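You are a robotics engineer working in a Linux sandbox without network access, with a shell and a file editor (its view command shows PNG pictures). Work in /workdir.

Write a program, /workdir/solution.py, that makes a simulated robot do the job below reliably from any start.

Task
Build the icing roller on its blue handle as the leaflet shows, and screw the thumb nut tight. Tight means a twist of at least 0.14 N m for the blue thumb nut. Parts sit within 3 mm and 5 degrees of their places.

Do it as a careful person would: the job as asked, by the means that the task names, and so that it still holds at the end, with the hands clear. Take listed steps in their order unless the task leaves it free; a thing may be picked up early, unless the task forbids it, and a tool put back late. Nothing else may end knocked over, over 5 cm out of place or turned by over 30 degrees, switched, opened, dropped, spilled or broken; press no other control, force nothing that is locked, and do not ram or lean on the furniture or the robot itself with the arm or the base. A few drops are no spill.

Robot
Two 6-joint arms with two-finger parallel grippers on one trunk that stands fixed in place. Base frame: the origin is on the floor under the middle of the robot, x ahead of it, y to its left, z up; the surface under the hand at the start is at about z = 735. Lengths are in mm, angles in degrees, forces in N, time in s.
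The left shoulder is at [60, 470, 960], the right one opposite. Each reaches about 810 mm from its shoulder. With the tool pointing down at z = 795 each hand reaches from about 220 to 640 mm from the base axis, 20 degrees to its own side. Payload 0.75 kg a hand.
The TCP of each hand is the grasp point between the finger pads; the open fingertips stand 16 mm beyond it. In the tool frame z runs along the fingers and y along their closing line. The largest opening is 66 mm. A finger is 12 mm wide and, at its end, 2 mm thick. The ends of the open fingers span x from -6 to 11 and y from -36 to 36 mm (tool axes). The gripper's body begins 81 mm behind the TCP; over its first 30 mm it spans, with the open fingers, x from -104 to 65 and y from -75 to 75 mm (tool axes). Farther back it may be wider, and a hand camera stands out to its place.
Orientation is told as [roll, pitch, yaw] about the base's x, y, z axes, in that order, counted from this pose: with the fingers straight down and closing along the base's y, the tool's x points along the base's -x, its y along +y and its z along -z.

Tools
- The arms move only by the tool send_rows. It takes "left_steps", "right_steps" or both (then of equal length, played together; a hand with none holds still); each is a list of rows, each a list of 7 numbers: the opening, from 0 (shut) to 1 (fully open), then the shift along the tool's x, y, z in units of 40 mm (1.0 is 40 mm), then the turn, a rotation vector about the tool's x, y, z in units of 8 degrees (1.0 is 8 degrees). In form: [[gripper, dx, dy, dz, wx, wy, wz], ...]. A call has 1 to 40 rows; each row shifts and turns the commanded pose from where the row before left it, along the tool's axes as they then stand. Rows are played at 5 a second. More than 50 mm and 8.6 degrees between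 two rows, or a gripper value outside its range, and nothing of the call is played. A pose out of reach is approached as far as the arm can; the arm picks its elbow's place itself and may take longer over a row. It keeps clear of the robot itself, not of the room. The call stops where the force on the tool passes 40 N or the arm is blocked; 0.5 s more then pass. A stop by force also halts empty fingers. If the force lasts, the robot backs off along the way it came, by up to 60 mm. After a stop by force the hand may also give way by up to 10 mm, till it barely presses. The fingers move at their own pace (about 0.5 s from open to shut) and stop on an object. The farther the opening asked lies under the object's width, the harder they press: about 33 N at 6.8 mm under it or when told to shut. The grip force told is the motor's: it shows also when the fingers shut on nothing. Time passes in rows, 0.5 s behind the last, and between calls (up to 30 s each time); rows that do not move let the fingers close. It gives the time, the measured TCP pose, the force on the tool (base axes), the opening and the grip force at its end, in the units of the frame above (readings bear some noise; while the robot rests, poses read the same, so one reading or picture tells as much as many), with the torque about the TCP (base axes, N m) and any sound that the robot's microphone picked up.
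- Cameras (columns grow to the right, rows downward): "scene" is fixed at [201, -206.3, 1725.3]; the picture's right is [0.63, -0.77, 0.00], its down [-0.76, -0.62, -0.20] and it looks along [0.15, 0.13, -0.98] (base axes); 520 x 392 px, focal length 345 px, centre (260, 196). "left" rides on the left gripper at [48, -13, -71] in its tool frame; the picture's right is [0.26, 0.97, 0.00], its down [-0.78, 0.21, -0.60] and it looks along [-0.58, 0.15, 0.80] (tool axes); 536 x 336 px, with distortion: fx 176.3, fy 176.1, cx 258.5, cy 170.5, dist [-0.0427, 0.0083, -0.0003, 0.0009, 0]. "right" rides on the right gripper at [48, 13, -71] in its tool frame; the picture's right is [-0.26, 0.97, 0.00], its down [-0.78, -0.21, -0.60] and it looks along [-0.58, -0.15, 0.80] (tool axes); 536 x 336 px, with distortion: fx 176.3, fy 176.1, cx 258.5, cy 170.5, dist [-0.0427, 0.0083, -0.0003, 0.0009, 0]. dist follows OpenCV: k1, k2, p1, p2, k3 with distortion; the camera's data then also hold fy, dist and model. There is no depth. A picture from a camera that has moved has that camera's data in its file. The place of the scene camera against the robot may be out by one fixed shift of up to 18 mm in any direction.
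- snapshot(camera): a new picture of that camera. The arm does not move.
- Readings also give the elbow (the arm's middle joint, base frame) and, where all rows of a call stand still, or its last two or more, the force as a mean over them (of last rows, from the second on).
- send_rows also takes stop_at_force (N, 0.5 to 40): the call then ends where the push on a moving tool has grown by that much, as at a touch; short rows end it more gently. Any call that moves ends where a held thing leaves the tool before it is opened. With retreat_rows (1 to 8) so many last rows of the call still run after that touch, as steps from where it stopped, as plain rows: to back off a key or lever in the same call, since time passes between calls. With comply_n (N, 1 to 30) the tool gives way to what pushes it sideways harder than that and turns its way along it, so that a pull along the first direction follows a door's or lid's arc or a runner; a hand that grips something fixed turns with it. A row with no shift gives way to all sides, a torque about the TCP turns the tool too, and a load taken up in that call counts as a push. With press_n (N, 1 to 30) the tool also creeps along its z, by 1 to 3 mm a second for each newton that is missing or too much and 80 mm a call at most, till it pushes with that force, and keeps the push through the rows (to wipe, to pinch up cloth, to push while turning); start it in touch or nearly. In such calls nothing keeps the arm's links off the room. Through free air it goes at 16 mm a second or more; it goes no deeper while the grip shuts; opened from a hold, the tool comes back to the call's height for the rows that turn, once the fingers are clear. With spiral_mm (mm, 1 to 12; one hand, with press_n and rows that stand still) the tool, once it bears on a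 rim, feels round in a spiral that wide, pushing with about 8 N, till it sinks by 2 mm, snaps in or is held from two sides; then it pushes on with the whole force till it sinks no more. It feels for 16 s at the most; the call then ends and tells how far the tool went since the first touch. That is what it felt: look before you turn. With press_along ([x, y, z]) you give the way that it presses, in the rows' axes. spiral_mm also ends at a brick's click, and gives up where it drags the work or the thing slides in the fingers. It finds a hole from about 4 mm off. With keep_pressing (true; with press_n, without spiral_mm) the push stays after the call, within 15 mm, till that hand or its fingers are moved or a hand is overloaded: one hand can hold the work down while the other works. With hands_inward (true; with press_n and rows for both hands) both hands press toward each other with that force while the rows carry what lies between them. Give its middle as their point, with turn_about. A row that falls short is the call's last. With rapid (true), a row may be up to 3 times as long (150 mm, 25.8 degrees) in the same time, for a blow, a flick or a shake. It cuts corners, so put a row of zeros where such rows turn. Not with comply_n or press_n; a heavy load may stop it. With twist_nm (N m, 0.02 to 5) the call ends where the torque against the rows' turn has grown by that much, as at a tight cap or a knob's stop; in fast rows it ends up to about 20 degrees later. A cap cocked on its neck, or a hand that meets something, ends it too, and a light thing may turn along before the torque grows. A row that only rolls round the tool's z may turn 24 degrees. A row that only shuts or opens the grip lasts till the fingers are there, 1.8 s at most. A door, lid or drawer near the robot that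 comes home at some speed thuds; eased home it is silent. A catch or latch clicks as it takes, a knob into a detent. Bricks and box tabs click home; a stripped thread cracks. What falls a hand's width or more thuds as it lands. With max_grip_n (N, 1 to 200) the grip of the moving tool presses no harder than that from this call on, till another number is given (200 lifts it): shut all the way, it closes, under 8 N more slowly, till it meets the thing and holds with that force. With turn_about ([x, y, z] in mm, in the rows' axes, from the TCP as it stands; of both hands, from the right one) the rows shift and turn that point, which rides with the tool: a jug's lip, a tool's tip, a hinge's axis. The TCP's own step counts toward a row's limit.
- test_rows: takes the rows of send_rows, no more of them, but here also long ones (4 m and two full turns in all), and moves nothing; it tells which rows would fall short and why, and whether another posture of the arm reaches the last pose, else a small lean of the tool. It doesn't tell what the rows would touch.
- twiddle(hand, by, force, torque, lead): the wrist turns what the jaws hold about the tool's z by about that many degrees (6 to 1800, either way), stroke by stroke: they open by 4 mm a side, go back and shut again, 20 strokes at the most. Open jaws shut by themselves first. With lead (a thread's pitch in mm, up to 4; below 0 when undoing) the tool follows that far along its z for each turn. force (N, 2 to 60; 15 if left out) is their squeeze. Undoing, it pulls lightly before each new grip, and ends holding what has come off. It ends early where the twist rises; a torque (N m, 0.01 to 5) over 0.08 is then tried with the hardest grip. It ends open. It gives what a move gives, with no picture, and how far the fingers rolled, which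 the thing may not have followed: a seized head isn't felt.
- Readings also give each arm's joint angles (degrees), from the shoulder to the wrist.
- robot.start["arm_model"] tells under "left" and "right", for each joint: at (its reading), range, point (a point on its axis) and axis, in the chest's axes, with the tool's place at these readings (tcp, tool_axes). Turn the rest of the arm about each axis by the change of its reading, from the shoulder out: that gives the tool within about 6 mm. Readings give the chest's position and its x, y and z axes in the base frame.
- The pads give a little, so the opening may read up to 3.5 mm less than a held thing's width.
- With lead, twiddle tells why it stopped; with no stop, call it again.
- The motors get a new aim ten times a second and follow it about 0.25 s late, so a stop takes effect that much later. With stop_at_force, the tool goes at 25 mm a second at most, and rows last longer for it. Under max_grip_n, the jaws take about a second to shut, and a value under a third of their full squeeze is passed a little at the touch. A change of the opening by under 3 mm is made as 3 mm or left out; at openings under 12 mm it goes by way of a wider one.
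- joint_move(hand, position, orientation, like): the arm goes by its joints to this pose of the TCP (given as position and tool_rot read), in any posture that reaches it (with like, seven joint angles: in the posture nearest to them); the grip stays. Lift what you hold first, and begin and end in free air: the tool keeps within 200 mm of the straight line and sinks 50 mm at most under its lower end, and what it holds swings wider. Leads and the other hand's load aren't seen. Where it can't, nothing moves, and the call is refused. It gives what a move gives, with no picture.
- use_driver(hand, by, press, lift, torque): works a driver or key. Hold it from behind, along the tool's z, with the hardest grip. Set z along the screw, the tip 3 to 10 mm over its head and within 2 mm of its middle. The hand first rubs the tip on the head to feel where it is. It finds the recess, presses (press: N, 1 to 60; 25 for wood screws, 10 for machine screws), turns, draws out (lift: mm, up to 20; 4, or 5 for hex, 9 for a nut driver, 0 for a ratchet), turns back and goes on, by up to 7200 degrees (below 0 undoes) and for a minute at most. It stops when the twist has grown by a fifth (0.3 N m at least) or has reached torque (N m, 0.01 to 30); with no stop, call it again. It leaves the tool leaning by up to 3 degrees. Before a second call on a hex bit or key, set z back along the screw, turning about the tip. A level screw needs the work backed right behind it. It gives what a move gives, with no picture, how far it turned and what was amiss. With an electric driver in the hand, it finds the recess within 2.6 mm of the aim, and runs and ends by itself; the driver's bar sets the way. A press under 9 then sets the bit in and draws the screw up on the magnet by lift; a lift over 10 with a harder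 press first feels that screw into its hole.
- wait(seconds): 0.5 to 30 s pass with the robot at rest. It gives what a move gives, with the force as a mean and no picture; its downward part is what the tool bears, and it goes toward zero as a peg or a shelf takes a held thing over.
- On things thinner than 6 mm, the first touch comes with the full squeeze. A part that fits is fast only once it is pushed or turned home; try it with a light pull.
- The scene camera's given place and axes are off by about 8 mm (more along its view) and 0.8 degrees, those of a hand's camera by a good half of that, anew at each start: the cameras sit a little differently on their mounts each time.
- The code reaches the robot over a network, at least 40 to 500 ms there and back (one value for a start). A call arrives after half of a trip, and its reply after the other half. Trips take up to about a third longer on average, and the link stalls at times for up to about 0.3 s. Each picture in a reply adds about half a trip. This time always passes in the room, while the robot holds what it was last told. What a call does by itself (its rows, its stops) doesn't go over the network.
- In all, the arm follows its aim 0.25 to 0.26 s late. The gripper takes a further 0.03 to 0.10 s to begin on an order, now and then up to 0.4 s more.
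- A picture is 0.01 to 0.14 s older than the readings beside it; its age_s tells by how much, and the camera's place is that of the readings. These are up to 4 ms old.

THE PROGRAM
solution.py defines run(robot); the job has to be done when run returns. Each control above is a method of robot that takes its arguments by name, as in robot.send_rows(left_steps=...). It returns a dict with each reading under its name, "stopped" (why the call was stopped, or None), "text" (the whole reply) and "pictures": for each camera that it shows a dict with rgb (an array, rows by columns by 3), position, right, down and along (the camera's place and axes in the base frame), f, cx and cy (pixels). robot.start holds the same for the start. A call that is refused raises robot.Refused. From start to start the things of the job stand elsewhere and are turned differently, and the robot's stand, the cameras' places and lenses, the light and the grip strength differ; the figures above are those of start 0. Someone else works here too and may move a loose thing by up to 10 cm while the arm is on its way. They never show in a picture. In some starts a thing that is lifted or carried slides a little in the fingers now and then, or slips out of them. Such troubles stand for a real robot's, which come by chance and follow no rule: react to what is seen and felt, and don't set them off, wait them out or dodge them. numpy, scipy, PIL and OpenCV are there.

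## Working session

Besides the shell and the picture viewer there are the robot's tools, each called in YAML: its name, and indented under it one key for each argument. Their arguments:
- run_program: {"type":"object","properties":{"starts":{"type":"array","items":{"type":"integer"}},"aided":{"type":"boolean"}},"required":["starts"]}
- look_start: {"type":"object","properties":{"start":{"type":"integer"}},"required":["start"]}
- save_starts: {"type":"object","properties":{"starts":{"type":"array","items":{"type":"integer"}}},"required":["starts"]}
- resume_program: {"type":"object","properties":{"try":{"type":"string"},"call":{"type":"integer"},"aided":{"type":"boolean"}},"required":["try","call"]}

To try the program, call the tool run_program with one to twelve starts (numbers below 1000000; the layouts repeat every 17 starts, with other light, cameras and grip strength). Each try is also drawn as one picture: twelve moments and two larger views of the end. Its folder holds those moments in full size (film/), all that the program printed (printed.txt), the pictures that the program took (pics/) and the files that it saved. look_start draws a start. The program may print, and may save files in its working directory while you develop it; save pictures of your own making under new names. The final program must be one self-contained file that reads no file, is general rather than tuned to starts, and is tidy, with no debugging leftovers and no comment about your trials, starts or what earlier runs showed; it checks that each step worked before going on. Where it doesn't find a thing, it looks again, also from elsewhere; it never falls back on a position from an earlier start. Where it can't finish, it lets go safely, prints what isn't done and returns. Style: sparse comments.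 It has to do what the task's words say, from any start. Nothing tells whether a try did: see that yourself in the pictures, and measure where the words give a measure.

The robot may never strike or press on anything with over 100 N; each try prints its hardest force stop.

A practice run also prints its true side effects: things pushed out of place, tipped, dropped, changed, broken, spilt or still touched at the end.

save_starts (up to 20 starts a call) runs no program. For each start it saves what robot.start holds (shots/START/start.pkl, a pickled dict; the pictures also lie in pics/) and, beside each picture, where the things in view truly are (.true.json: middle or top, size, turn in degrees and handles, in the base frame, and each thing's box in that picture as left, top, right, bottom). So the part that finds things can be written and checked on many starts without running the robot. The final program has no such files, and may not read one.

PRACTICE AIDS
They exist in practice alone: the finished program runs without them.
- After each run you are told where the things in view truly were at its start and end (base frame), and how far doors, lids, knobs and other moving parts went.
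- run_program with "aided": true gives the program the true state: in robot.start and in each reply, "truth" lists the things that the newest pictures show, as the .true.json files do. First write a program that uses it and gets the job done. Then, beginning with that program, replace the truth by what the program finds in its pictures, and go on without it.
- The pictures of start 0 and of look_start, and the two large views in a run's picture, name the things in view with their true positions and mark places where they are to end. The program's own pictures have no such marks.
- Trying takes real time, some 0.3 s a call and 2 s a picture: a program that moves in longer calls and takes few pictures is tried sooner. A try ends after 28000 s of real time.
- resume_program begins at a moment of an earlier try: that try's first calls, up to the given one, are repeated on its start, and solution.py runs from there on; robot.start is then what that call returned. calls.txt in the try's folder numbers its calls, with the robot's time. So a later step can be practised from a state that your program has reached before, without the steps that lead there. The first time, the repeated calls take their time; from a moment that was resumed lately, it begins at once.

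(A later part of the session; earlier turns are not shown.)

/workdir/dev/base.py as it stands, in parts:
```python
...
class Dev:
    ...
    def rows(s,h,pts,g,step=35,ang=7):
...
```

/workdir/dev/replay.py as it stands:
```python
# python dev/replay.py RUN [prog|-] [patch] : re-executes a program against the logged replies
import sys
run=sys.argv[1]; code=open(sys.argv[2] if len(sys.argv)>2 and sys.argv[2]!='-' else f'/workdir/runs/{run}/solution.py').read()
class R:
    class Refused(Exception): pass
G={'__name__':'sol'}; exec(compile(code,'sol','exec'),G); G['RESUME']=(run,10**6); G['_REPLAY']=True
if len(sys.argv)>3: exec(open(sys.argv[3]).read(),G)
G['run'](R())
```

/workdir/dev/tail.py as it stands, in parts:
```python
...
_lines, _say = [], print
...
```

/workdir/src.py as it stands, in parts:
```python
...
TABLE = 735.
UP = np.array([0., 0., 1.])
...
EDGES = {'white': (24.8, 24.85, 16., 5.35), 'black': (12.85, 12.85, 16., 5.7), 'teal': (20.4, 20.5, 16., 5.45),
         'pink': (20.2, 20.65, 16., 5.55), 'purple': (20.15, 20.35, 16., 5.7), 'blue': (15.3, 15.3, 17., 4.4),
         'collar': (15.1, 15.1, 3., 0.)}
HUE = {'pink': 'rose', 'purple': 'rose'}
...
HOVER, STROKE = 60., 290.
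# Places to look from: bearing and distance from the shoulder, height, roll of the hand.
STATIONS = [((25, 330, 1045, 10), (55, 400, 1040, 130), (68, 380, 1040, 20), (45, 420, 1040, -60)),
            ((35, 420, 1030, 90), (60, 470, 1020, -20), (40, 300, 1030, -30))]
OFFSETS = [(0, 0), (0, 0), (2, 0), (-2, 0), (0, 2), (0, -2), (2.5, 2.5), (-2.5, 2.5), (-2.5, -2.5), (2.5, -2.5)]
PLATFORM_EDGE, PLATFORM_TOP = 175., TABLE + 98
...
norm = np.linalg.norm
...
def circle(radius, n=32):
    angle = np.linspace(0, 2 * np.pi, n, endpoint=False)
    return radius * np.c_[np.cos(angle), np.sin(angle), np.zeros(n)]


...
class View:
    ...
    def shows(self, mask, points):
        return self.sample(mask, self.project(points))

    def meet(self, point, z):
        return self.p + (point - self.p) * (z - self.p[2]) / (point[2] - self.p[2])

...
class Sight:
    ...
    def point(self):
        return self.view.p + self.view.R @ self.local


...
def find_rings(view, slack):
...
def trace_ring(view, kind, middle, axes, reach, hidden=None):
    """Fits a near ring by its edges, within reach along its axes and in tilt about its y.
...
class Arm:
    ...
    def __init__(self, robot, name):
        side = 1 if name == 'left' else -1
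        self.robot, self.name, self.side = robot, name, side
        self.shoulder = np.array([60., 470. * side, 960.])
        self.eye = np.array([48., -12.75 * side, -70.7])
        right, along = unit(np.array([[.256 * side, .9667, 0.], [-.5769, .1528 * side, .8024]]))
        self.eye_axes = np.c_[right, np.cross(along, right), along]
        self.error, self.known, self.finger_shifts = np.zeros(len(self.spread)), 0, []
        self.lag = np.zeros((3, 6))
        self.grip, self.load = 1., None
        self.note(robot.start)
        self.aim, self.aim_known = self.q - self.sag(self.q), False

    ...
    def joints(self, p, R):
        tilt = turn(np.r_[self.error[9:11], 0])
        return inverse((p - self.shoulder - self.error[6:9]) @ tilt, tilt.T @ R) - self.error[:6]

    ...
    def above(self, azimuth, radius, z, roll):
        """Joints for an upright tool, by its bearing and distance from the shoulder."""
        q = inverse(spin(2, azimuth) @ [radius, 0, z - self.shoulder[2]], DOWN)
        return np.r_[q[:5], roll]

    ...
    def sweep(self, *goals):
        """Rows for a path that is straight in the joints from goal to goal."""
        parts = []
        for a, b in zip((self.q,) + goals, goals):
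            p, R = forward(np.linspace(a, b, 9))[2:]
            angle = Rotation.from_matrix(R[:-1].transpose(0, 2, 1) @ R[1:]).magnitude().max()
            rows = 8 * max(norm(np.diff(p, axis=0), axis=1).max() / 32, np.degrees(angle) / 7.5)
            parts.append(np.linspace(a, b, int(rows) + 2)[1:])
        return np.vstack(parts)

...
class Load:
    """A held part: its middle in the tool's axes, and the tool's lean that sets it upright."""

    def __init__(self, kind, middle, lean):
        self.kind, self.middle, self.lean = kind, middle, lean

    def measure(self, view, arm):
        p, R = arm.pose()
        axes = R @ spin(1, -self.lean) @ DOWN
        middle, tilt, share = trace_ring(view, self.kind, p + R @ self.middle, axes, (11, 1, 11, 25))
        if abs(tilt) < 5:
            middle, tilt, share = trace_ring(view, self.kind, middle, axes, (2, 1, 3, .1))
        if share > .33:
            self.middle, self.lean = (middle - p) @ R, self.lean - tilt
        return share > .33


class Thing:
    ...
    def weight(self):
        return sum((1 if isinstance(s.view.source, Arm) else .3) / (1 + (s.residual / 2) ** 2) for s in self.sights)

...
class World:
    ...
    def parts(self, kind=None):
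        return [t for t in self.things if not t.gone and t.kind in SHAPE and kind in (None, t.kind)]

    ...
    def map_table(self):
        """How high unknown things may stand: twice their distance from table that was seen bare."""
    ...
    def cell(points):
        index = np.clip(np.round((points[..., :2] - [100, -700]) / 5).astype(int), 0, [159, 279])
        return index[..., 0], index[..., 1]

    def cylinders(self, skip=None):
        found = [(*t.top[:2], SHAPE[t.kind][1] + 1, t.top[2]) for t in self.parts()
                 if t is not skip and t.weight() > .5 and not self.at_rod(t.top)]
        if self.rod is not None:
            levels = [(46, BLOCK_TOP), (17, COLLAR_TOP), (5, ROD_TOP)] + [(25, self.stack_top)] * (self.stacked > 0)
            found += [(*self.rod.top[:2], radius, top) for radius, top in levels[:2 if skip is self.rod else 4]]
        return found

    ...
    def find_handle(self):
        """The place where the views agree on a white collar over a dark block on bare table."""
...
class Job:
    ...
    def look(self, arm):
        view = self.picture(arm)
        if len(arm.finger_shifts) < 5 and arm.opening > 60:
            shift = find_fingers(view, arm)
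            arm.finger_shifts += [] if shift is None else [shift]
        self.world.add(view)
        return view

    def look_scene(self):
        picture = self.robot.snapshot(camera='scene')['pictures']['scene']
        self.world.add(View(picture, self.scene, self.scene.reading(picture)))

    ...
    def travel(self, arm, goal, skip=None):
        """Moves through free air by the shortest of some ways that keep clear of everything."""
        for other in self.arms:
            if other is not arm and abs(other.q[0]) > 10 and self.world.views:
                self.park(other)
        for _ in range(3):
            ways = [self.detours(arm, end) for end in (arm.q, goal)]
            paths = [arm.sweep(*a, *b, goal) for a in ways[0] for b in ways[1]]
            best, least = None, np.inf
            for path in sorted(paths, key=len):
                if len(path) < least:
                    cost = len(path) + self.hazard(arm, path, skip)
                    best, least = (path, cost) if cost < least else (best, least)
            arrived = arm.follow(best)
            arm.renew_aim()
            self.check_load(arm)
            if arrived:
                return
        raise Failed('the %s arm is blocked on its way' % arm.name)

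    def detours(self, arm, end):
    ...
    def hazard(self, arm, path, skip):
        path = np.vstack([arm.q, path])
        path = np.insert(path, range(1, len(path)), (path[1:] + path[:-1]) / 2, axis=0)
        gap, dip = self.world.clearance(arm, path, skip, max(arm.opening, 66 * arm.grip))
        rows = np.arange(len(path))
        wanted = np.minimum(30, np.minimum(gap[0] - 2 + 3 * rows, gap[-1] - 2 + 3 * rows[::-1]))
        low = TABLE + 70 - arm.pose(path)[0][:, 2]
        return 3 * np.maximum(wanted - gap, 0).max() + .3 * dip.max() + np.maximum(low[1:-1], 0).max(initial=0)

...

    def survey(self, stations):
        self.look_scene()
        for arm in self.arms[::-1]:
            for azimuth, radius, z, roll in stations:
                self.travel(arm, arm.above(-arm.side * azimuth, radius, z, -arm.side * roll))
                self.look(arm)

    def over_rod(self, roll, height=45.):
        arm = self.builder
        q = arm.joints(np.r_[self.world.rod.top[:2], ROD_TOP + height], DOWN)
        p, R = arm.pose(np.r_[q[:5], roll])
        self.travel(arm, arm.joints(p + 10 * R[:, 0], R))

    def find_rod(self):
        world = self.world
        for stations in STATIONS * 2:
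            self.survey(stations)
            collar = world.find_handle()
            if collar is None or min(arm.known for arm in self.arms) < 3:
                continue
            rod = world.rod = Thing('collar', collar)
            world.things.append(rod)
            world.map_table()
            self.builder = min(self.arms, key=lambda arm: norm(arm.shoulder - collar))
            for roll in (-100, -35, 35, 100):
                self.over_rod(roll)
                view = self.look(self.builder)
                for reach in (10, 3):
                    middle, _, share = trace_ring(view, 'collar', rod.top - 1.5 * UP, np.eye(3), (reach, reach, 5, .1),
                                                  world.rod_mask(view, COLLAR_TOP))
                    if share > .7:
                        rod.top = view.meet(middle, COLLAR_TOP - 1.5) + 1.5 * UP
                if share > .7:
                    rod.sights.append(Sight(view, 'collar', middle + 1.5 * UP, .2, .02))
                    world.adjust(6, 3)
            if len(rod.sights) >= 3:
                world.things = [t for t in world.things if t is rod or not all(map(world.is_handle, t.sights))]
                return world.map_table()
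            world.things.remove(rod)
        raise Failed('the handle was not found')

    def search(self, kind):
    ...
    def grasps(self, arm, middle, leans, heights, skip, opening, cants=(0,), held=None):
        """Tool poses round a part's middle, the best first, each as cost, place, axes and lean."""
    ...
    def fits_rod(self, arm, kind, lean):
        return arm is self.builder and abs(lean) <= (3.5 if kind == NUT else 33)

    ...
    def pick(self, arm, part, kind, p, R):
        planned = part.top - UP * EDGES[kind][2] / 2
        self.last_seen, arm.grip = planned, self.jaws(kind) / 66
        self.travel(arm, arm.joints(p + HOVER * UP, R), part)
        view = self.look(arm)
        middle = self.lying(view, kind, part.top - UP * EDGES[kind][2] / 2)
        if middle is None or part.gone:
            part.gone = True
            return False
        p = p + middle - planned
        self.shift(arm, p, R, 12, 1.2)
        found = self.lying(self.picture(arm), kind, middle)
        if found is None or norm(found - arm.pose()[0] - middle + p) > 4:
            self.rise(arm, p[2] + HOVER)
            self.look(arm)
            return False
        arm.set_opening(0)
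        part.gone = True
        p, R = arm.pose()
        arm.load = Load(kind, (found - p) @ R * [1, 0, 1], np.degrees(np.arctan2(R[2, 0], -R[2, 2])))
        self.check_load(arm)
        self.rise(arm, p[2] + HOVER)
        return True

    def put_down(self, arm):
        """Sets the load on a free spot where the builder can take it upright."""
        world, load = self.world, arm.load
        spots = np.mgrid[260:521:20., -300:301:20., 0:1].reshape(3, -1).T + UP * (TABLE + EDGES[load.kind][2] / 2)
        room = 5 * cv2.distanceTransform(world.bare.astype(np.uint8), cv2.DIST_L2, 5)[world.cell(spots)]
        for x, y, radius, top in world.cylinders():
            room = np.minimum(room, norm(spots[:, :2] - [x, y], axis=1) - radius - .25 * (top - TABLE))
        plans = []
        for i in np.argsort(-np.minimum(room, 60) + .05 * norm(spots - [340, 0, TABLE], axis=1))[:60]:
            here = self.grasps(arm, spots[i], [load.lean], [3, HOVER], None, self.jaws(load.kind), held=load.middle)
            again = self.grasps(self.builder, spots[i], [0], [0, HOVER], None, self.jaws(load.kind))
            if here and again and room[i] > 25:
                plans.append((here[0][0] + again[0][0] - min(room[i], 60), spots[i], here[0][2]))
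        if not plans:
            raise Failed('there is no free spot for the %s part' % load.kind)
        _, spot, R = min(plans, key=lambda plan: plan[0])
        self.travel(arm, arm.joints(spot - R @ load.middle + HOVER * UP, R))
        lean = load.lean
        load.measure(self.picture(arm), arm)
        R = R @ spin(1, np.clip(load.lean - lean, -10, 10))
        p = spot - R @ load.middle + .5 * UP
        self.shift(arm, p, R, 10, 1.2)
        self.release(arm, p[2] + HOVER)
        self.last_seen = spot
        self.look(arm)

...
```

View /workdir/view/m.png

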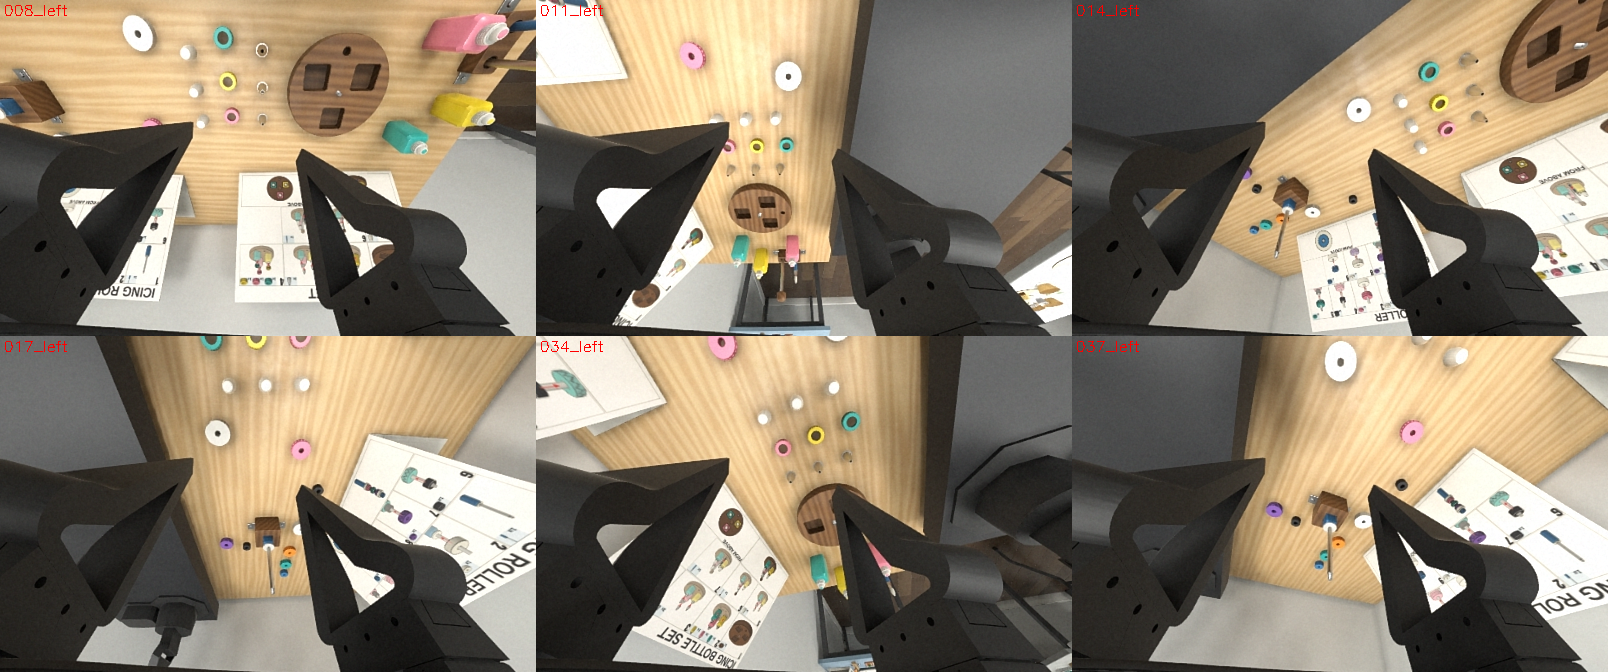

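```bash
cd /workdir && python - <<'E'
s=open('src.py').read()
def rep(a,b):
    global s
    assert s.count(a)==1,(s.count(a),a)
    s=s.replace(a,b)
def between(a,b,new):
    global s
    i=s.index(a); j=s.index(b,i)
    s=s[:i]+new+s[j:]
between("# Places to look from","OFFSETS =",'''# Lookouts of the arm nearer to the parts and of the other: bearing, distance from the shoulder, height, roll.
STATIONS = [((25, 330, 1045, 10), (55, 400, 1040, 130), (68, 380, 1040, 20), (45, 420, 1040, -60)),
            ((66, 470, 1015, 70), (62, 490, 1010, 20), (58, 500, 1010, -25), (52, 500, 1010, -110))]
''')
between("    def survey(self","    def over_rod",'''    def survey(self, extra_roll):
        self.look_scene()
        middle = np.mean([part.top for part in self.world.parts()] or [self.last_seen], axis=0)
        for arm, stations in zip(sorted(self.arms, key=lambda arm: norm(arm.shoulder - middle)), STATIONS):
            for azimuth, radius, z, roll in stations:
                self.travel(arm, arm.above(-arm.side * azimuth, radius, z, -arm.side * (roll + extra_roll)))
                self.look(arm)

''')
between("        for stations in STATIONS * 2:","            for roll in (-100, -35",'''        for extra_roll in (0, -30, 25, -50):
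            self.survey(extra_roll)
            collar = world.find_handle()
            if collar is None:
                continue
            self.builder = min(self.arms, key=lambda arm: norm(arm.shoulder - collar))
            if any(arm.known < 3 for arm in ([self.builder] if extra_roll else self.arms)):
                continue
            rod = world.rod = Thing('collar', collar)
            world.things.append(rod)
            world.map_table()
''')
rep("            world.things.remove(rod)\n","            world.things.remove(rod)\n            world.rod = None\n")
rep("        self.grip, self.load = 1., None\n","        self.grip, self.load, self.pace = 1., None, 1.\n")
rep('''            rows = 8 * max(norm(np.diff(p, axis=0), axis=1).max() / 32, np.degrees(angle) / 7.5)
            parts.append(np.linspace(a, b, int(rows) + 2)[1:])
''','''            rows = max(norm(np.diff(p, axis=0), axis=1).max() / 4, np.degrees(angle), abs(b - a)[1:3].max() / 3)
            parts.append(np.linspace(a, b, int(rows / self.pace) + 2)[1:])
''')
rep('''        for _ in range(3):
            ways =''','''        for _ in range(5):
            ways =''')
rep("                if len(path) < least:\n                    cost = len(path) + self.hazard(arm, path, skip)\n","                if len(path) * arm.pace < least:\n                    cost = len(path) * arm.pace + self.hazard(arm, path, skip)\n")
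rep('''            if arrived:
                return
''','''            if arrived:
                return
            arm.pace = max(.7 * arm.pace, .3)
''')
rep('''        rows = np.arange(len(path))
        wanted = np.minimum(30, np.minimum(gap[0] - 2 + 3 * rows, gap[-1] - 2 + 3 * rows[::-1]))
''','''        ramp = 3 * arm.pace * np.arange(len(path)) - 2
        wanted = np.minimum(30, np.minimum(gap[0] + ramp, gap[-1] + ramp[::-1]))
''')
between("    def put_down(self","        lean = load.lean\n",'''    def free_spot(self, arm):
        """A place for the load from which the builder can take it well, and the tool's axes there."""
        world, load = self.world, arm.load
        world.map_table()
        spots = np.mgrid[240:521:20., -300:301:20., 0:1].reshape(3, -1).T + UP * load.origin[0][2]
        room = 5 * cv2.distanceTransform(world.bare.astype(np.uint8), cv2.DIST_L2, 5)[world.cell(spots)]
        for x, y, radius, top in world.cylinders():
            room = np.minimum(room, norm(spots[:, :2] - [x, y], axis=1) - radius - .25 * (top - TABLE))
        plans, jaws = [], self.jaws(load.kind)
        for i in np.argsort(-np.minimum(room, 60) + .02 * norm(spots - [340, 0, TABLE], axis=1)):
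            if room[i] > EDGES[load.kind][1] + 8 and len(plans) < 25:
                here = self.grasps(arm, spots[i], [load.lean], [3, HOVER], None, jaws, held=load.middle)
                leans = [lean for lean in (0, -12, -24) if self.fits_rod(self.builder, load.kind, lean)]
                again = here and self.grasps(self.builder, spots[i], leans, [0, HOVER], None, jaws)
                if again:
                    plans.append((here[0][0] + again[0][0] - min(room[i], 60), spots[i], here[0][2]))
        return min(plans, key=lambda plan: plan[0])[1:] if plans else load.origin

    def put_down(self, arm):
        load = arm.load
        spot, R = self.free_spot(arm)
        self.travel(arm, arm.joints(spot - R @ load.middle + HOVER * UP, R))
''')
rep('''    """A held part: its middle in the tool's axes, and the tool's lean that sets it upright."""

    def __init__(self, kind, middle, lean):
        self.kind, self.middle, self.lean = kind, middle, lean
''','''    """A held part: its middle in the tool's axes, and the tool's lean that sets it upright."""

    def __init__(self, kind, place, p, R):
        self.kind, self.origin = kind, (place, R)
        self.middle, self.lean = (place - p) @ R * [1, 0, 1], np.degrees(np.arctan2(R[2, 0], -R[2, 2]))
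''')
rep("        arm.load = Load(kind, (found - p) @ R * [1, 0, 1], np.degrees(np.arctan2(R[2, 0], -R[2, 2])))\n","        arm.load = Load(kind, found, p, R)\n")
open('src.py','w').write(s)
E
cat src.py dev/tail.py > solution.py; grep -n "rows = max" src.py
```

```text
540:            rows = max(norm(np.diff(p, axis=0), axis=1).max() / 4, np.degrees(angle), abs(b - a)[1:3].max() / 3)
```

run_program:
  starts: [4,5,7,8,9,11]
  aided: true

```text
start 4: the program ran to its end; ended at 636 s after 333 calls; force stops 2, the hardest at 40 N; side effects: none; picture: runs/015_start4/film.png
truly, at the start (base frame, mm): white guide ring middle [550.0, 25.0, 743.0], turned -110.0 degrees; pink pearl ring middle [498.0, 231.0, 743.0], turned 23.0 degrees; black spacer middle [593.0, -60.0, 743.0], turned 130.0 degrees; teal zigzag ring middle [290.0, 197.0, 743.0], turned 180.0 degrees; black spacer middle [332.0, 351.0, 743.0], turned -166.0 degrees; purple wave ring middle [399.0, -54.0, 743.0], turned 168.0 degrees; white guide ring middle [236.0, 40.0, 743.0], turned -60.0 degrees; blue thumb nut middle [452.0, 99.0, 743.0], turned 142.0 degrees; roller handle middle [382.0, 170.0, 842.0], turned -45.0 degrees; orange ribbed ring middle [523.0, 141.0, 743.0], turned -45.0 degrees
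truly, at the end (base frame, mm): white guide ring middle [382.0, 170.0, 828.0], turned -77.0 degrees; pink pearl ring middle [382.0, 170.0, 844.0], turned 6.0 degrees; teal zigzag ring middle [382.0, 170.0, 876.0], turned 113.0 degrees; white guide ring middle [382.0, 170.0, 923.0], turned 55.0 degrees; blue thumb nut middle [382.0, 170.0, 942.0], turned -8.0 degrees; roller handle middle [382.0, 170.0, 842.0], turned -48.0 degrees
The roller is built; the thumb nut bore 0.31 N m. | cpu 51 s

start 5: the program ran to its end; ended at 801 s after 362 calls; force stops 0; side effects: piping ring pink was pushed out of place; picture: runs/015_start5/film.png
truly, at the start (base frame, mm): white guide ring middle [324.0, -10.0, 743.0], turned 1.0 degrees; pink pearl ring middle [555.0, 92.0, 743.0], turned -110.0 degrees; black spacer middle [590.0, -161.0, 743.0], turned 10.0 degrees; teal zigzag ring middle [397.0, -309.0, 743.0], turned -84.0 degrees; black spacer middle [415.0, -80.0, 743.0], turned 100.0 degrees; purple wave ring middle [517.0, -50.0, 743.0], turned 132.0 degrees; white guide ring middle [406.0, 15.0, 743.0], turned -67.0 degrees; blue thumb nut middle [348.0, -125.0, 743.0], turned 121.0 degrees; nozzle cover middle [420.0, 207.0, 751.0], turned -90.0 degrees; nozzle cover middle [485.0, 207.0, 751.0], turned -90.0 degrees; roller handle middle [490.0, -150.0, 842.0], turned -90.0 degrees; teal screw ring middle [400.0, 273.0, 743.0], turned -90.0 degrees; yellow screw ring middle [470.0, 273.0, 743.0], turned -90.0 degrees; nozzle cover middle [550.0, 207.0, 751.0], turned -90.0 degrees; piping nozzle middle [420.0, 340.0, 752.0], turned -90.0 degrees; pink screw ring middle [540.0, 273.0, 743.0], turned -90.0 degrees
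truly, at the end (base frame, mm): white guide ring middle [490.0, -150.0, 923.0], turned -28.0 degrees; pink pearl ring middle [490.0, -150.0, 844.0], turned -157.0 degrees; black spacer middle [490.0, -150.0, 860.0], turned 12.0 degrees; teal zigzag ring middle [490.0, -150.0, 876.0], turned -73.0 degrees; black spacer middle [490.0, -150.0, 892.0], turned 35.0 degrees; purple wave ring middle [490.0, -150.0, 907.0], turned 114.0 degrees; white guide ring middle [490.0, -150.0, 828.0], turned -83.0 degrees; blue thumb nut middle [490.0, -150.0, 942.0], turned -104.0 degrees; piping nozzle middle [420.0, 340.0, 752.0], turned -90.0 degrees; bottle caddy middle [490.0, 485.0, 756.0], turned -90.0 degrees; piping nozzle middle [485.0, 340.0, 752.0], turned -90.0 degrees; teal screw ring middle [400.0, 273.0, 743.0], turned -90.0 degrees; yellow screw ring middle [470.0, 273.0, 743.0], turned -90.0 degrees; piping nozzle middle [550.0, 340.0, 752.0], turned -90.0 degrees; nozzle cover middle [420.0, 207.0, 751.0], turned -90.0 degrees; nozzle cover middle [485.0, 207.0, 751.0], turned -90.0 degrees
The roller is built; the thumb nut bore 0.30 N m. | cpu 66 s

start 7: the program ran to its end; ended at 641 s after 334 calls; force stops 0; side effects: none; picture: runs/015_start7/film.png
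truly, at the start (base frame, mm): white guide ring middle [432.0, -62.0, 743.0], turned -69.0 degrees; pink pearl ring middle [495.0, 114.0, 743.0], turned -147.0 degrees; black spacer middle [346.0, 23.0, 743.0], turned 129.0 degrees; teal zigzag ring middle [563.0, -157.0, 743.0], turned 131.0 degrees; black spacer middle [314.0, 84.0, 743.0], turned 177.0 degrees; purple wave ring middle [548.0, 34.0, 743.0], turned -63.0 degrees; white guide ring middle [273.0, -155.0, 743.0], turned 5.0 degrees; blue thumb nut middle [362.0, -222.0, 743.0], turned -148.0 degrees; roller handle middle [440.0, -150.0, 842.0], turned -90.0 degrees; nozzle cover middle [370.0, 207.0, 751.0], turned -90.0 degrees; nozzle cover middle [435.0, 207.0, 751.0], turned -90.0 degrees; teal screw ring middle [350.0, 273.0, 743.0], turned -90.0 degrees; nozzle cover middle [500.0, 207.0, 751.0], turned -90.0 degrees; yellow screw ring middle [420.0, 273.0, 743.0], turned -90.0 degrees; orange ribbed ring middle [520.0, -270.0, 743.0], turned -90.0 degrees; pink screw ring middle [490.0, 273.0, 743.0], turned -90.0 degrees
truly, at the end (base frame, mm): white guide ring middle [440.0, -150.0, 828.0], turned -115.0 degrees; pink pearl ring middle [440.0, -150.0, 844.0], turned 159.0 degrees; black spacer middle [440.0, -150.0, 892.0], turned 105.0 degrees; teal zigzag ring middle [440.0, -150.0, 876.0], turned 136.0 degrees; black spacer middle [440.0, -150.0, 860.0], turned 142.0 degrees; purple wave ring middle [440.0, -150.0, 907.0], turned -111.0 degrees; white guide ring middle [440.0, -150.0, 923.0], turned -11.0 degrees; blue thumb nut middle [440.0, -150.0, 942.0], turned 152.0 degrees; bottle caddy middle [440.0, 485.0, 756.0], turned -90.0 degrees; piping nozzle middle [370.0, 340.0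, 752.0], turned -90.0 degrees; piping nozzle middle [435.0, 340.0, 752.0], turned -90.0 degrees; teal screw ring middle [350.0, 273.0, 743.0], turned -90.0 degrees; piping nozzle middle [500.0, 340.0, 752.0], turned -90.0 degrees; yellow screw ring middle [420.0, 273.0, 743.0], turned -90.0 degrees; teal icing bottle middle [530.0, 650.0, 786.0], turned -87.0 degrees; nozzle cover middle [370.0, 207.0, 751.0], turned -90.0 degrees
The roller is built; the thumb nut bore 0.43 N m. | cpu 56 s

start 8: the program ran to its end; ended at 570 s after 306 calls; force stops 0; side effects: none; picture: runs/015_start8/film.png
truly, at the start (base frame, mm): white guide ring middle [271.0, 107.0, 743.0], turned -21.0 degrees; pink pearl ring middle [211.0, 227.0, 743.0], turned -37.0 degrees; black spacer middle [547.0, 50.0, 743.0], turned -149.0 degrees; teal zigzag ring middle [484.0, -37.0, 743.0], turned 42.0 degrees; black spacer middle [296.0, 408.0, 743.0], turned 148.0 degrees; purple wave ring middle [465.0, 82.0, 743.0], turned -146.0 degrees; white guide ring middle [297.0, 278.0, 743.0], turned -81.0 degrees; blue thumb nut middle [432.0, 324.0, 743.0], turned -137.0 degrees; nozzle cover middle [207.0, 500.0, 751.0], turned -45.0 degrees; roller handle middle [417.0, 205.0, 842.0], turned -45.0 degrees
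truly, at the end (base frame, mm): white guide ring middle [418.0, 205.0, 923.0], turned -6.0 degrees; pink pearl ring middle [417.0, 205.0, 844.0], turned 98.0 degrees; teal zigzag ring middle [418.0, 205.0, 876.0], turned 46.0 degrees; white guide ring middle [418.0, 205.0, 828.0], turned -76.0 degrees; blue thumb nut middle [417.0, 205.0, 942.0], turned -46.0 degrees; nozzle cover middle [207.0, 500.0, 751.0], turned -45.0 degrees; roller handle middle [417.0, 205.0, 842.0], turned -46.0 degrees
The roller is built; the thumb nut bore 0.48 N m. | cpu 51 s

start 9: the program ran to its end; ended at 580 s after 289 calls; force stops 0; side effects: none; picture: runs/015_start9/film.png
truly, at the start (base frame, mm): white guide ring middle [388.0, -338.0, 743.0], turned -169.0 degrees; pink pearl ring middle [234.0, -228.0, 743.0], turned 41.0 degrees; black spacer middle [418.0, -265.0, 743.0], turned -59.0 degrees; teal zigzag ring middle [245.0, -340.0, 743.0], turned 128.0 degrees; black spacer middle [354.0, -45.0, 743.0], turned 58.0 degrees; purple wave ring middle [331.0, 44.0, 743.0], turned 154.0 degrees; white guide ring middle [230.0, 27.0, 743.0], turned -114.0 degrees; blue thumb nut middle [325.0, -275.0, 743.0], turned -15.0 degrees; roller handle middle [390.0, -200.0, 842.0], turned -90.0 degrees; nozzle cover middle [385.0, 157.0, 751.0], turned -90.0 degrees; nozzle cover middle [320.0, 157.0, 751.0], turned -90.0 degrees; nozzle cover middle [450.0, 157.0, 751.0], turned -90.0 degrees; orange ribbed ring middle [470.0, -320.0, 743.0], turned -90.0 degrees; yellow screw ring middle [370.0, 223.0, 743.0], turned -90.0 degrees; teal screw ring middle [300.0, 223.0, 743.0], turned -90.0 degrees; pink screw ring middle [440.0, 223.0, 743.0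], turned -90.0 degrees
truly, at the end (base frame, mm): white guide ring middle [390.0, -200.0, 923.0], turned -154.0 degrees; pink pearl ring middle [390.0, -200.0, 844.0], turned -94.0 degrees; black spacer middle [390.0, -200.0, 860.0], turned 46.0 degrees; teal zigzag ring middle [390.0, -200.0, 876.0], turned -175.0 degrees; black spacer middle [390.0, -200.0, 892.0], turned 42.0 degrees; purple wave ring middle [390.0, -200.0, 907.0], turned 128.0 degrees; white guide ring middle [390.0, -200.0, 828.0], turned 101.0 degrees; blue thumb nut middle [390.0, -200.0, 942.0], turned -30.0 degrees; piping nozzle middle [320.0, 290.0, 752.0], turned -90.0 degrees; roller handle middle [390.0, -200.0, 842.0], turned -92.0 degrees; orange ribbed ring middle [470.0, -320.0, 743.0], turned -90.0 degrees; teal screw ring middle [300.0, 223.0, 743.0], turned -90.0 degrees; yellow screw ring middle [370.0, 223.0, 743.0], turned -90.0 degrees; pink screw ring middle [440.0, 223.0, 743.0], turned -90.0 degrees; nozzle cover middle [320.0, 157.0, 751.0], turned -90.0 degrees
The roller is built; the thumb nut bore 0.31 N m. | cpu 45 s

start 11: the program ran to its end; ended at 623 s after 330 calls; force stops 0; side effects: none; picture: runs/015_start11/film.png
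truly, at the start (base frame, mm): white guide ring middle [497.0, -277.0, 743.0], turned -144.0 degrees; pink pearl ring middle [627.0, -186.0, 743.0], turned 68.0 degrees; black spacer middle [373.0, -163.0, 743.0], turned -127.0 degrees; teal zigzag ring middle [470.0, -380.0, 743.0], turned -122.0 degrees; black spacer middle [520.0, -29.0, 743.0], turned -18.0 degrees; purple wave ring middle [338.0, -102.0, 743.0], turned -16.0 degrees; white guide ring middle [427.0, 47.0, 743.0], turned -121.0 degrees; blue thumb nut middle [457.0, -66.0, 743.0], turned 26.0 degrees; roller handle middle [490.0, -150.0, 842.0], turned -90.0 degrees; nozzle cover middle [420.0, 207.0, 751.0], turned -90.0 degrees; nozzle cover middle [485.0, 207.0, 751.0], turned -90.0 degrees; teal screw ring middle [400.0, 273.0, 743.0], turned -90.0 degrees; yellow screw ring middle [470.0, 273.0, 743.0], turned -90.0 degrees; nozzle cover middle [550.0, 207.0, 751.0], turned -90.0 degrees
truly, at the end (base frame, mm): white guide ring middle [490.0, -150.0, 923.0], turned -132.0 degrees; pink pearl ring middle [490.0, -150.0, 844.0], turned 72.0 degrees; black spacer middle [490.0, -150.0, 892.0], turned 85.0 degrees; teal zigzag ring middle [490.0, -150.0, 876.0], turned -97.0 degrees; black spacer middle [490.0, -150.0, 860.0], turned -23.0 degrees; purple wave ring middle [490.0, -150.0, 907.0], turned -34.0 degrees; white guide ring middle [490.0, -150.0, 828.0], turned -136.0 degrees; blue thumb nut middle [490.0, -150.0, 942.0], turned 117.0 degrees; piping nozzle middle [420.0, 340.0, 752.0], turned -90.0 degrees; bottle caddy middle [490.0, 485.0, 756.0], turned -90.0 degrees; piping nozzle middle [485.0, 340.0, 752.0], turned -90.0 degrees; teal screw ring middle [400.0, 273.0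, 743.0], turned -90.0 degrees; yellow screw ring middle [470.0, 273.0, 743.0], turned -90.0 degrees; piping nozzle middle [550.0, 340.0, 752.0], turned -90.0 degrees; nozzle cover middle [420.0, 207.0, 751.0], turned -90.0 degrees; pink screw ring middle [540.0, 273.0, 743.0], turned -90.0 degrees
The roller is built; the thumb nut bore 0.32 N m. | cpu 48 s
```

```bash
cd /workdir && for s in 5 4; do echo == $s; grep -v "on_stack.*True\|nut_height" runs/015_start$s/trace.txt | cut -c1-190; done;  for s in 7 8 9 11; do echo == $s; grep -v "on_stack.*True\|nut_height\|line_up (0, 0).*true\|pick.*True" runs/015_start$s/trace.txt | cut -c1-150; done
```

```text
== 5
  31 t  86 find_rod right [ 490.8 -150.6  819.5] res [2.7 0.2 0.5 1.1] parts whi8 whi7 bla9 bla6 pur8 pin5 blu10 tea0 tea8 ora8 pin0
  40 t 107 pick white right [407.5  15.1] True held [ 2.1  0.  12.9] lean -4.2 op 49.0
  47 t 118 line_up (0, 0) held [ 2.   0.3 12.8] lean -4.1 op 49.0 [-0.  -0.3  5.1] true off [ 0. -1.  5.]
  72 t 171 pick pink left [557.8  91.3] True held [ 1.4  0.  14.4] lean -12.0 op 41.0
  78 t 182 put_down [420.   0. 743.]
  85 t 196 pick pink left [544.5 273.5] True held [ 3.6  0.  13.6] lean 0.1 op 31.7
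  91 t 207 put_down [360.  80. 743.]
  98 t 230 pick pink right [417.1   0.1] True held [ 3.9 -0.  14.6] lean -0.3 op 42.1
 100 t 234 line_up (0, 0) held [ 2.1  0.1 21.3] lean -0.3 op 40.7 None true off [ 1.  2. 14.]
 108 t 253 put_down [ 320. -240.  743.]
 110 t 261 on_stack pink False
 112 t 269 pick pink right [ 319.7 -240.8] False 
 115 t 277 search pink
 121 t 291 pick pink right [ 289.5 -152.8] True held [ 3.3 -0.  10.9] lean -0.0 op 42.5
 128 t 304 line_up (0, 0) held [ 1.5  0.3 11.5] lean 0.0 op 42.5 [-0.   0.1  6.1] true off [0. 0. 5.]
 150 t 348 pick black right [ 591.5 -160.9] True held [ 3.2 -0.  17.5] lean -8.1 op 24.8
 159 t 362 line_up (0, 0) held [ 1.3  0.2 14.7] lean -8.0 op 24.8 [0.2 0.  4.7] true off [ 0. -1.  6.]
 179 t 404 pick teal right [ 397.1 -307.8] True held [ 2.   0.  11.7] lean 0.1 op 41.0
 183 t 413 line_up (0, 0) held [ 1.8  0.3 12.5] lean 0.1 op 41.0 [0.1 0.1 4.2] true off [0. 0. 5.]
 203 t 453 pick black right [416.6 -79.3] True held [ 1.6  0.  11.6] lean -0.0 op 23.8
 212 t 467 line_up (0, 0) held [ 0.6  0.1 12.3] lean -0.0 op 23.8 [0.5 0.5 2.2] true off [0. 0. 3.]
 232 t 504 pick purple right [518.2 -49.7] True held [ 1.9 -0.  15.7] lean -8.0 op 42.8
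 241 t 519 line_up (0, 0) held [ 0.7  0.2 14.7] lean -7.9 op 42.8 [0.4 0.1 6. ] true off [0. 0. 6.]
 261 t 558 pick white right [325.7  -9. ] True held [ 2.2 -0.  12.6] lean 0.0 op 49.0
 270 t 573 line_up (0, 0) held [ 1.3  0.1 13.1] lean 0.1 op 49.0 [-0.1 -0.3  6.1] true off [0. 0. 6.]
 289 t 608 pick blue right [ 348.9 -124.4] True held [ 1.2 -0.  12.1] lean -0.1 op 28.4
 297 t 623 line_up (0, 0) held [ 0.9 -0.  12.3] lean -0.1 op 28.4 [ 0.5 -0.2  5.3] true off [1. 0. 6.]
The roller is built; the thumb nut bore 0.30 N m.
== 4
  30 t  65 find_rod left [384.2 169.7 819.5] res [0.9 0.8 0.3 0.5] parts whi8 whi8 bla6 bla3 pur7 pin8 blu9 tea10 ora8
  38 t  81 pick white left [552.2  24.3] True held [ 2.   0.  14.7] lean -28.0 op 48.0
  46 t  95 line_up (0, 0) held [ 1.5  0.4 14.3] lean -27.3 op 47.9 [ 0.1 -0.3  4.7] true off [-1. -1.  5.]
  65 t 126 pick pink left [500.1 230.5] True held [ 2.5  0.  12.7] lean -0.1 op 42.8
  70 t 134 line_up (0, 0) held [ 1.7  0.2 12.8] lean -0.1 op 42.8 [0.2 0.5 5.3] true off [0. 0. 5.]
  [call 85 send_rows] stopped in row 5 (right hand): the force on the tool passed its limit at 40 N (the readings are from after the stop); the commanded pose is now the measured one
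  [call 87 send_rows] stopped in row 5 (right hand): the force on the tool passed its limit at 40 N (the readings are from after the stop); the commanded pose is now the measured one
  97 t 184 pick black right [597.  -59.4] True held [ 3.4 -0.  16.6] lean -24.0 op 24.8
 104 t 198 put_down [340.  40. 743.]
 114 t 222 pick black left [335.  352.1] True held [ 1.4 -0.  12. ] lean -0.0 op 23.8
 120 t 231 line_up (0, 0) held [ 0.9  0.1 12.4] lean -0.0 op 23.8 [ 0.2 -0.1  4.2] true off [ 0. -1.  4.]
 135 t 258 pick teal left [292.8 197.7] False 
 143 t 275 pick teal left [257.6 250.1] True held [ 1.4  0.  11.6] lean 0.0 op 42.7
 148 t 282 line_up (0, 0) held [ 1.8 -0.2 11.2] lean 0.1 op 42.7 [-0.3  0.3  6. ] true off [0. 0. 6.]
 168 t 317 pick black left [337.6  38.2] True held [ 1.7  0.  13.2] lean -0.1 op 24.1
 177 t 330 line_up (0, 0) held [ 1.6 -0.1 12.9] lean -0.0 op 23.9 [0.4 0.6 6.6] true off [0. 0. 7.]
 197 t 362 pick purple left [400.9 -52.9] True held [ 2.2 -0.  16.7] lean -12.1 op 42.6
 202 t 370 line_up (0, 0) held [ 0.3 -0.1 13.7] lean -12.1 op 42.6 [-0.6  0.2  5.3] true off [-1.  0.  5.]
 221 t 401 pick white left [238.5  41.7] True held [-0.2 -0.  12.6] lean -3.8 op 47.9
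 229 t 412 line_up (0, 0) held [ 0.6 -0.2 12.3] lean -3.8 op 47.9 [ 0.  -0.   5.6] true off [-1.  0.  6.]
 247 t 441 pick blue left [454.1 100. ] True held [ 1.  -0.  12.4] lean 0.1 op 29.8
 251 t 448 line_up (0, 0) held [ 1.4 -0.2 12.3] lean 0.0 op 29.0 [-0.1  0.1  5.7] true off [-1. -1.  7.]
The roller is built; the thumb nut bore 0.31 N m.
== 7
  30 t  66 find_rod right [ 445.7 -149.9  819.5] res [1.1 1.  0.4 0.5] parts whi6 whi11 bla8 bla7 pin6 pur6 blu6 tea1 tea7 ora5
  70 t 138 put_down [300. -40. 743.]
 197 t 354 put_down [320. -20. 743.]
The roller is built; the thumb nut bore 0.43 N m.
== 8
  30 t  70 find_rod left [418.6 204.3 819.5] res [1.1 0.5 0.1 0.8] parts whi10 whi8 bla6 bla5 pur8 pin4 blu6 tea8 ora8
The roller is built; the thumb nut bore 0.48 N m.
== 9
  31 t  76 find_rod right [ 385.4 -197.7  819.5] res [0.7 1.2 0.3 0.7] parts whi7 bla8 pur7 blu9 tea4 bla6 ora7 pin5 whi6
The roller is built; the thumb nut bore 0.31 N m.
== 11
  31 t  77 find_rod right [ 491.4 -145.7  819.5] res [0.6 0.6 0.9 0.8] parts whi7 whi8 bla9 bla7 pur9 pin6 blu10 tea6 tea0 ora8 whi1
 148 t 270 pick black right [ 374. -160.] False 
 150 t 280 pick black right [382.2 -98.2] False 
The roller is built; the thumb nut bore 0.32 N m.
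```

```bash
cd /workdir && cat > /tmp/p.py <<'E'
_say0=print
def lying(view, kind, middle):
    found, _, share = trace_ring(view, kind, middle, np.eye(3), (8, 8, 5, .1))
    face = found + UP * EDGES[kind][2] / 2 + circle(.75 * EDGES[kind][0])
    out = found + UP * EDGES[kind][2] / 2 + circle(.92 * EDGES[kind][0])
    inn = found + UP * EDGES[kind][2] / 2 + circle(EDGES[kind][3]+2)
    m=view.masks[HUE.get(kind, kind)]
    fresh=[s for s in find_rings(view,.3) if s.kind==HUE.get(kind,kind) and norm((view.meet(s.point,751)-found)[:2])<15]
    _say('LY %s h%.0f share %.2f dz %.1f mask %.2f %.2f %.2f d %.1f'%(kind,view.p[2]-743,share,found[2]-middle[2],view.shows(m,face).mean(),view.shows(m,out).mean(),view.shows(m,inn).mean(),norm((found-middle)[:2])),' '.join('[%.3f miss %.2f]'%(np.log((view.p[2]-s.point[2])/(view.p[2]-751)),s.miss) for s in fresh))
    return _ly(view,kind,middle)
_ly=Job.lying
Job.lying=staticmethod(lying)
_pk=Job.pick
def pick(self,arm,part,kind,p,R):
    _say('PART',kind,part.top,'w %.1f'%part.weight(),[(getattr(s.view.source,'name','sc')[0],round(s.residual,1),round(s.miss,2),round(s.seen,2),round(np.log((s.view.p[2]-s.point[2])/(s.view.p[2]-751)),2),round(s.along,2)) for s in part.sights] if part.weight()<3 else '')
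    return _pk(self,arm,part,kind,p,R)
Job.pick=pick
E
(OMP_NUM_THREADS=1 python dev/replay.py 015_start5 - /tmp/p.py > /tmp/o5 &  OMP_NUM_THREADS=1 python dev/replay.py 015_start11 - /tmp/p.py > /tmp/o11; wait); grep -h "^LY\|^PART" /tmp/o5 /tmp/o11; ls runs/015_start5/pics | grep png | sed -n 22,32p | tr '\n' ' '
```

```text
PART white [407.4  14.8 751. ] w 7.5 
LY white h137 share 0.89 dz -0.4 mask 1.00 1.00 1.00 d 0.2 [-0.002 miss 0.18]
LY white h76 share 0.91 dz -0.7 mask 1.00 1.00 1.00 d 0.8 
PART pink [556.6  91.7 751. ] w 5.5 
LY pink h132 share 0.64 dz 0.4 mask 1.00 1.00 1.00 d 1.2 
LY pink h70 share 0.71 dz 0.3 mask 1.00 1.00 1.00 d 0.4 
PART pink [544.5 273.5 751. ] w 0.3 [('l', np.float64(3.3), np.float64(0.33), np.float64(1.05), np.float64(0.12), np.float64(0.04))]
LY pink h138 share 0.64 dz -3.7 mask 0.58 0.34 0.57 d 3.2 [0.163 miss 0.05]
LY pink h79 share 0.58 dz -1.5 mask 0.55 0.38 0.66 d 2.9 [0.127 miss 0.31]
PART pink [417.   -0.5 751. ] w 0.8 [('l', np.float64(0.9), np.float64(0.17), np.float64(1.01), np.float64(-0.02), np.float64(0.02))]
LY pink h140 share 0.90 dz -0.6 mask 1.00 1.00 1.00 d 0.5 [-0.013 miss 0.31]
LY pink h79 share 0.88 dz 0.7 mask 1.00 1.00 1.00 d 1.4 
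PART pink [ 319.7 -240.8  751. ] w 1.0 [('r', np.float64(0.3), np.float64(0.18), np.float64(1.01), np.float64(-0.0), np.float64(0.02))]
LY pink h140 share 0.39 dz -1.9 mask 0.00 0.00 0.00 d 6.7 
PART pink [ 289.5 -152.8  751. ] w 1.3 [('s', np.float64(0.2), np.float64(0.18), np.float64(1.01), np.float64(-0.0), np.float64(0.03)), ('r', np.float64(0.4), np.float64(0.14), np.float64(1.01), np.float64(-0.01), np.float64(0.02))]
LY pink h139 share 0.84 dz -1.0 mask 1.00 1.00 1.00 d 0.6 
LY pink h78 share 0.88 dz -1.3 mask 1.00 1.00 1.00 d 0.3 
PART black [ 591.4 -160.8  751. ] w 9.9 
LY black h128 share 0.87 dz 1.4 mask 1.00 0.89 1.00 d 0.4 [-0.024 miss 0.11]
LY black h73 share 0.85 dz -0.1 mask 1.00 0.93 1.00 d 0.2 [-0.010 miss 0.26]
PART teal [ 397.2 -308.1  751. ] w 11.4 
LY teal h138 share 0.98 dz 1.2 mask 1.00 1.00 1.00 d 0.3 [-0.021 miss 0.13]
LY teal h79 share 0.98 dz -0.5 mask 1.00 1.00 1.00 d 0.3 [-0.005 miss 0.21]
PART black [416.6 -79.2 751. ] w 19.0 
LY black h140 share 0.90 dz 1.2 mask 1.00 0.95 1.00 d 0.4 [-0.024 miss 0.16]
LY black h79 share 0.90 dz 0.3 mask 1.00 0.92 1.00 d 0.4 [-0.041 miss 0.17]
PART purple [518.3 -49.7 751. ] w 19.5 
LY purple h134 share 0.92 dz 1.2 mask 1.00 1.00 1.00 d 1.0 [-0.003 miss 0.17]
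LY purple h73 share 0.89 dz 0.6 mask 1.00 1.00 1.00 d 0.2 
PART white [325.8  -9.  751. ] w 16.8 
LY white h142 share 0.94 dz -0.6 mask 1.00 1.00 1.00 d 0.1 [0.008 miss 0.18]
LY white h80 share 0.78 dz -0.6 mask 1.00 1.00 1.00 d 0.5 
PART blue [ 348.9 -124.4  752. ] w 14.3 
LY blue h140 share 1.00 dz 2.0 mask 1.00 0.94 1.00 d 0.9 [-0.033 miss 0.06]
LY blue h80 share 0.97 dz 0.2 mask 1.00 0.98 1.00 d 0.2 [-0.030 miss 0.16]
PART white [426.2  51.  751. ] w 7.8 
LY white h134 share 0.81 dz -0.4 mask 1.00 1.00 1.00 d 0.2 [0.004 miss 0.14]
LY white h68 share 0.76 dz -0.0 mask 1.00 1.00 1.00 d 2.0 
PART pink [ 628.5 -180.6  751. ] w 6.4 
LY pink h129 share 0.89 dz -0.0 mask 1.00 1.00 1.00 d 0.3 [-0.008 miss 0.19]
LY pink h67 share 0.87 dz 0.6 mask 1.00 1.00 1.00 d 0.6 [-0.003 miss 0.32]
PART black [520.8 -24.5 751. ] w 8.0 
LY black h127 share 0.86 dz 0.8 mask 1.00 0.98 1.00 d 0.1 [-0.001 miss 0.06]
LY black h68 share 0.86 dz 0.4 mask 1.00 0.99 1.00 d 0.4 [-0.015 miss 0.15]
PART teal [ 472.7 -376.4  751. ] w 6.3 
LY teal h143 share 1.00 dz 1.9 mask 1.00 1.00 1.00 d 0.5 [-0.016 miss 0.10]
LY teal h82 share 0.97 dz -0.1 mask 1.00 1.00 1.00 d 0.6 [-0.012 miss 0.18]
PART black [ 374.  -160.2  751. ] w 9.5 
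LY black h142 share 0.38 dz 0.3 mask 0.00 0.00 0.00 d 8.9 
PART black [382.2 -98.2 751. ] w 0.9 [('r', np.float64(0.5), np.float64(0.08), np.float64(1.01), np.float64(-0.03), np.float64(0.06))]
LY black h140 share 0.68 dz 1.7 mask 0.96 0.98 1.00 d 10.1 [-0.004 miss 0.08]
PART black [382.7 -87.8 751. ] w 1.0 [('r', np.float64(0.1), np.float64(0.08), np.float64(1.01), np.float64(-0.0), np.float64(0.06))]
LY black h140 share 0.64 dz 2.8 mask 1.00 0.97 1.00 d 1.0 [-0.015 miss 0.10]
LY black h82 share 0.60 dz 0.4 mask 1.00 0.98 1.00 d 0.4 [-0.013 miss 0.15]
PART purple [339.1 -99.3 751. ] w 10.9 
LY purple h143 share 0.97 dz 2.3 mask 1.00 1.00 1.00 d 0.6 [-0.008 miss 0.13]
LY purple h82 share 0.96 dz 0.9 mask 1.00 1.00 1.00 d 0.3 [-0.005 miss 0.20]
PART white [ 498.9 -272.7  751. ] w 13.8 
LY white h140 share 0.93 dz -0.4 mask 1.00 1.00 1.00 d 0.4 [-0.000 miss 0.17]
LY white h82 share 0.99 dz -0.7 mask 1.00 1.00 1.00 d 0.5 [0.016 miss 0.31]
PART blue [457.7 -62.2 752. ] w 19.0 
LY blue h148 share 0.97 dz 1.1 mask 1.00 1.00 1.00 d 0.1 [-0.024 miss 0.17]
LY blue h84 share 0.89 dz 1.0 mask 1.00 0.98 1.00 d 0.7 [-0.057 miss 0.17]
083_left.png 091_left.png 096_left.png 100_left.png 103_left.png 106_left.png 111_left.png 115_left.png 119_right.png 122_right.png 126_right.png 
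```

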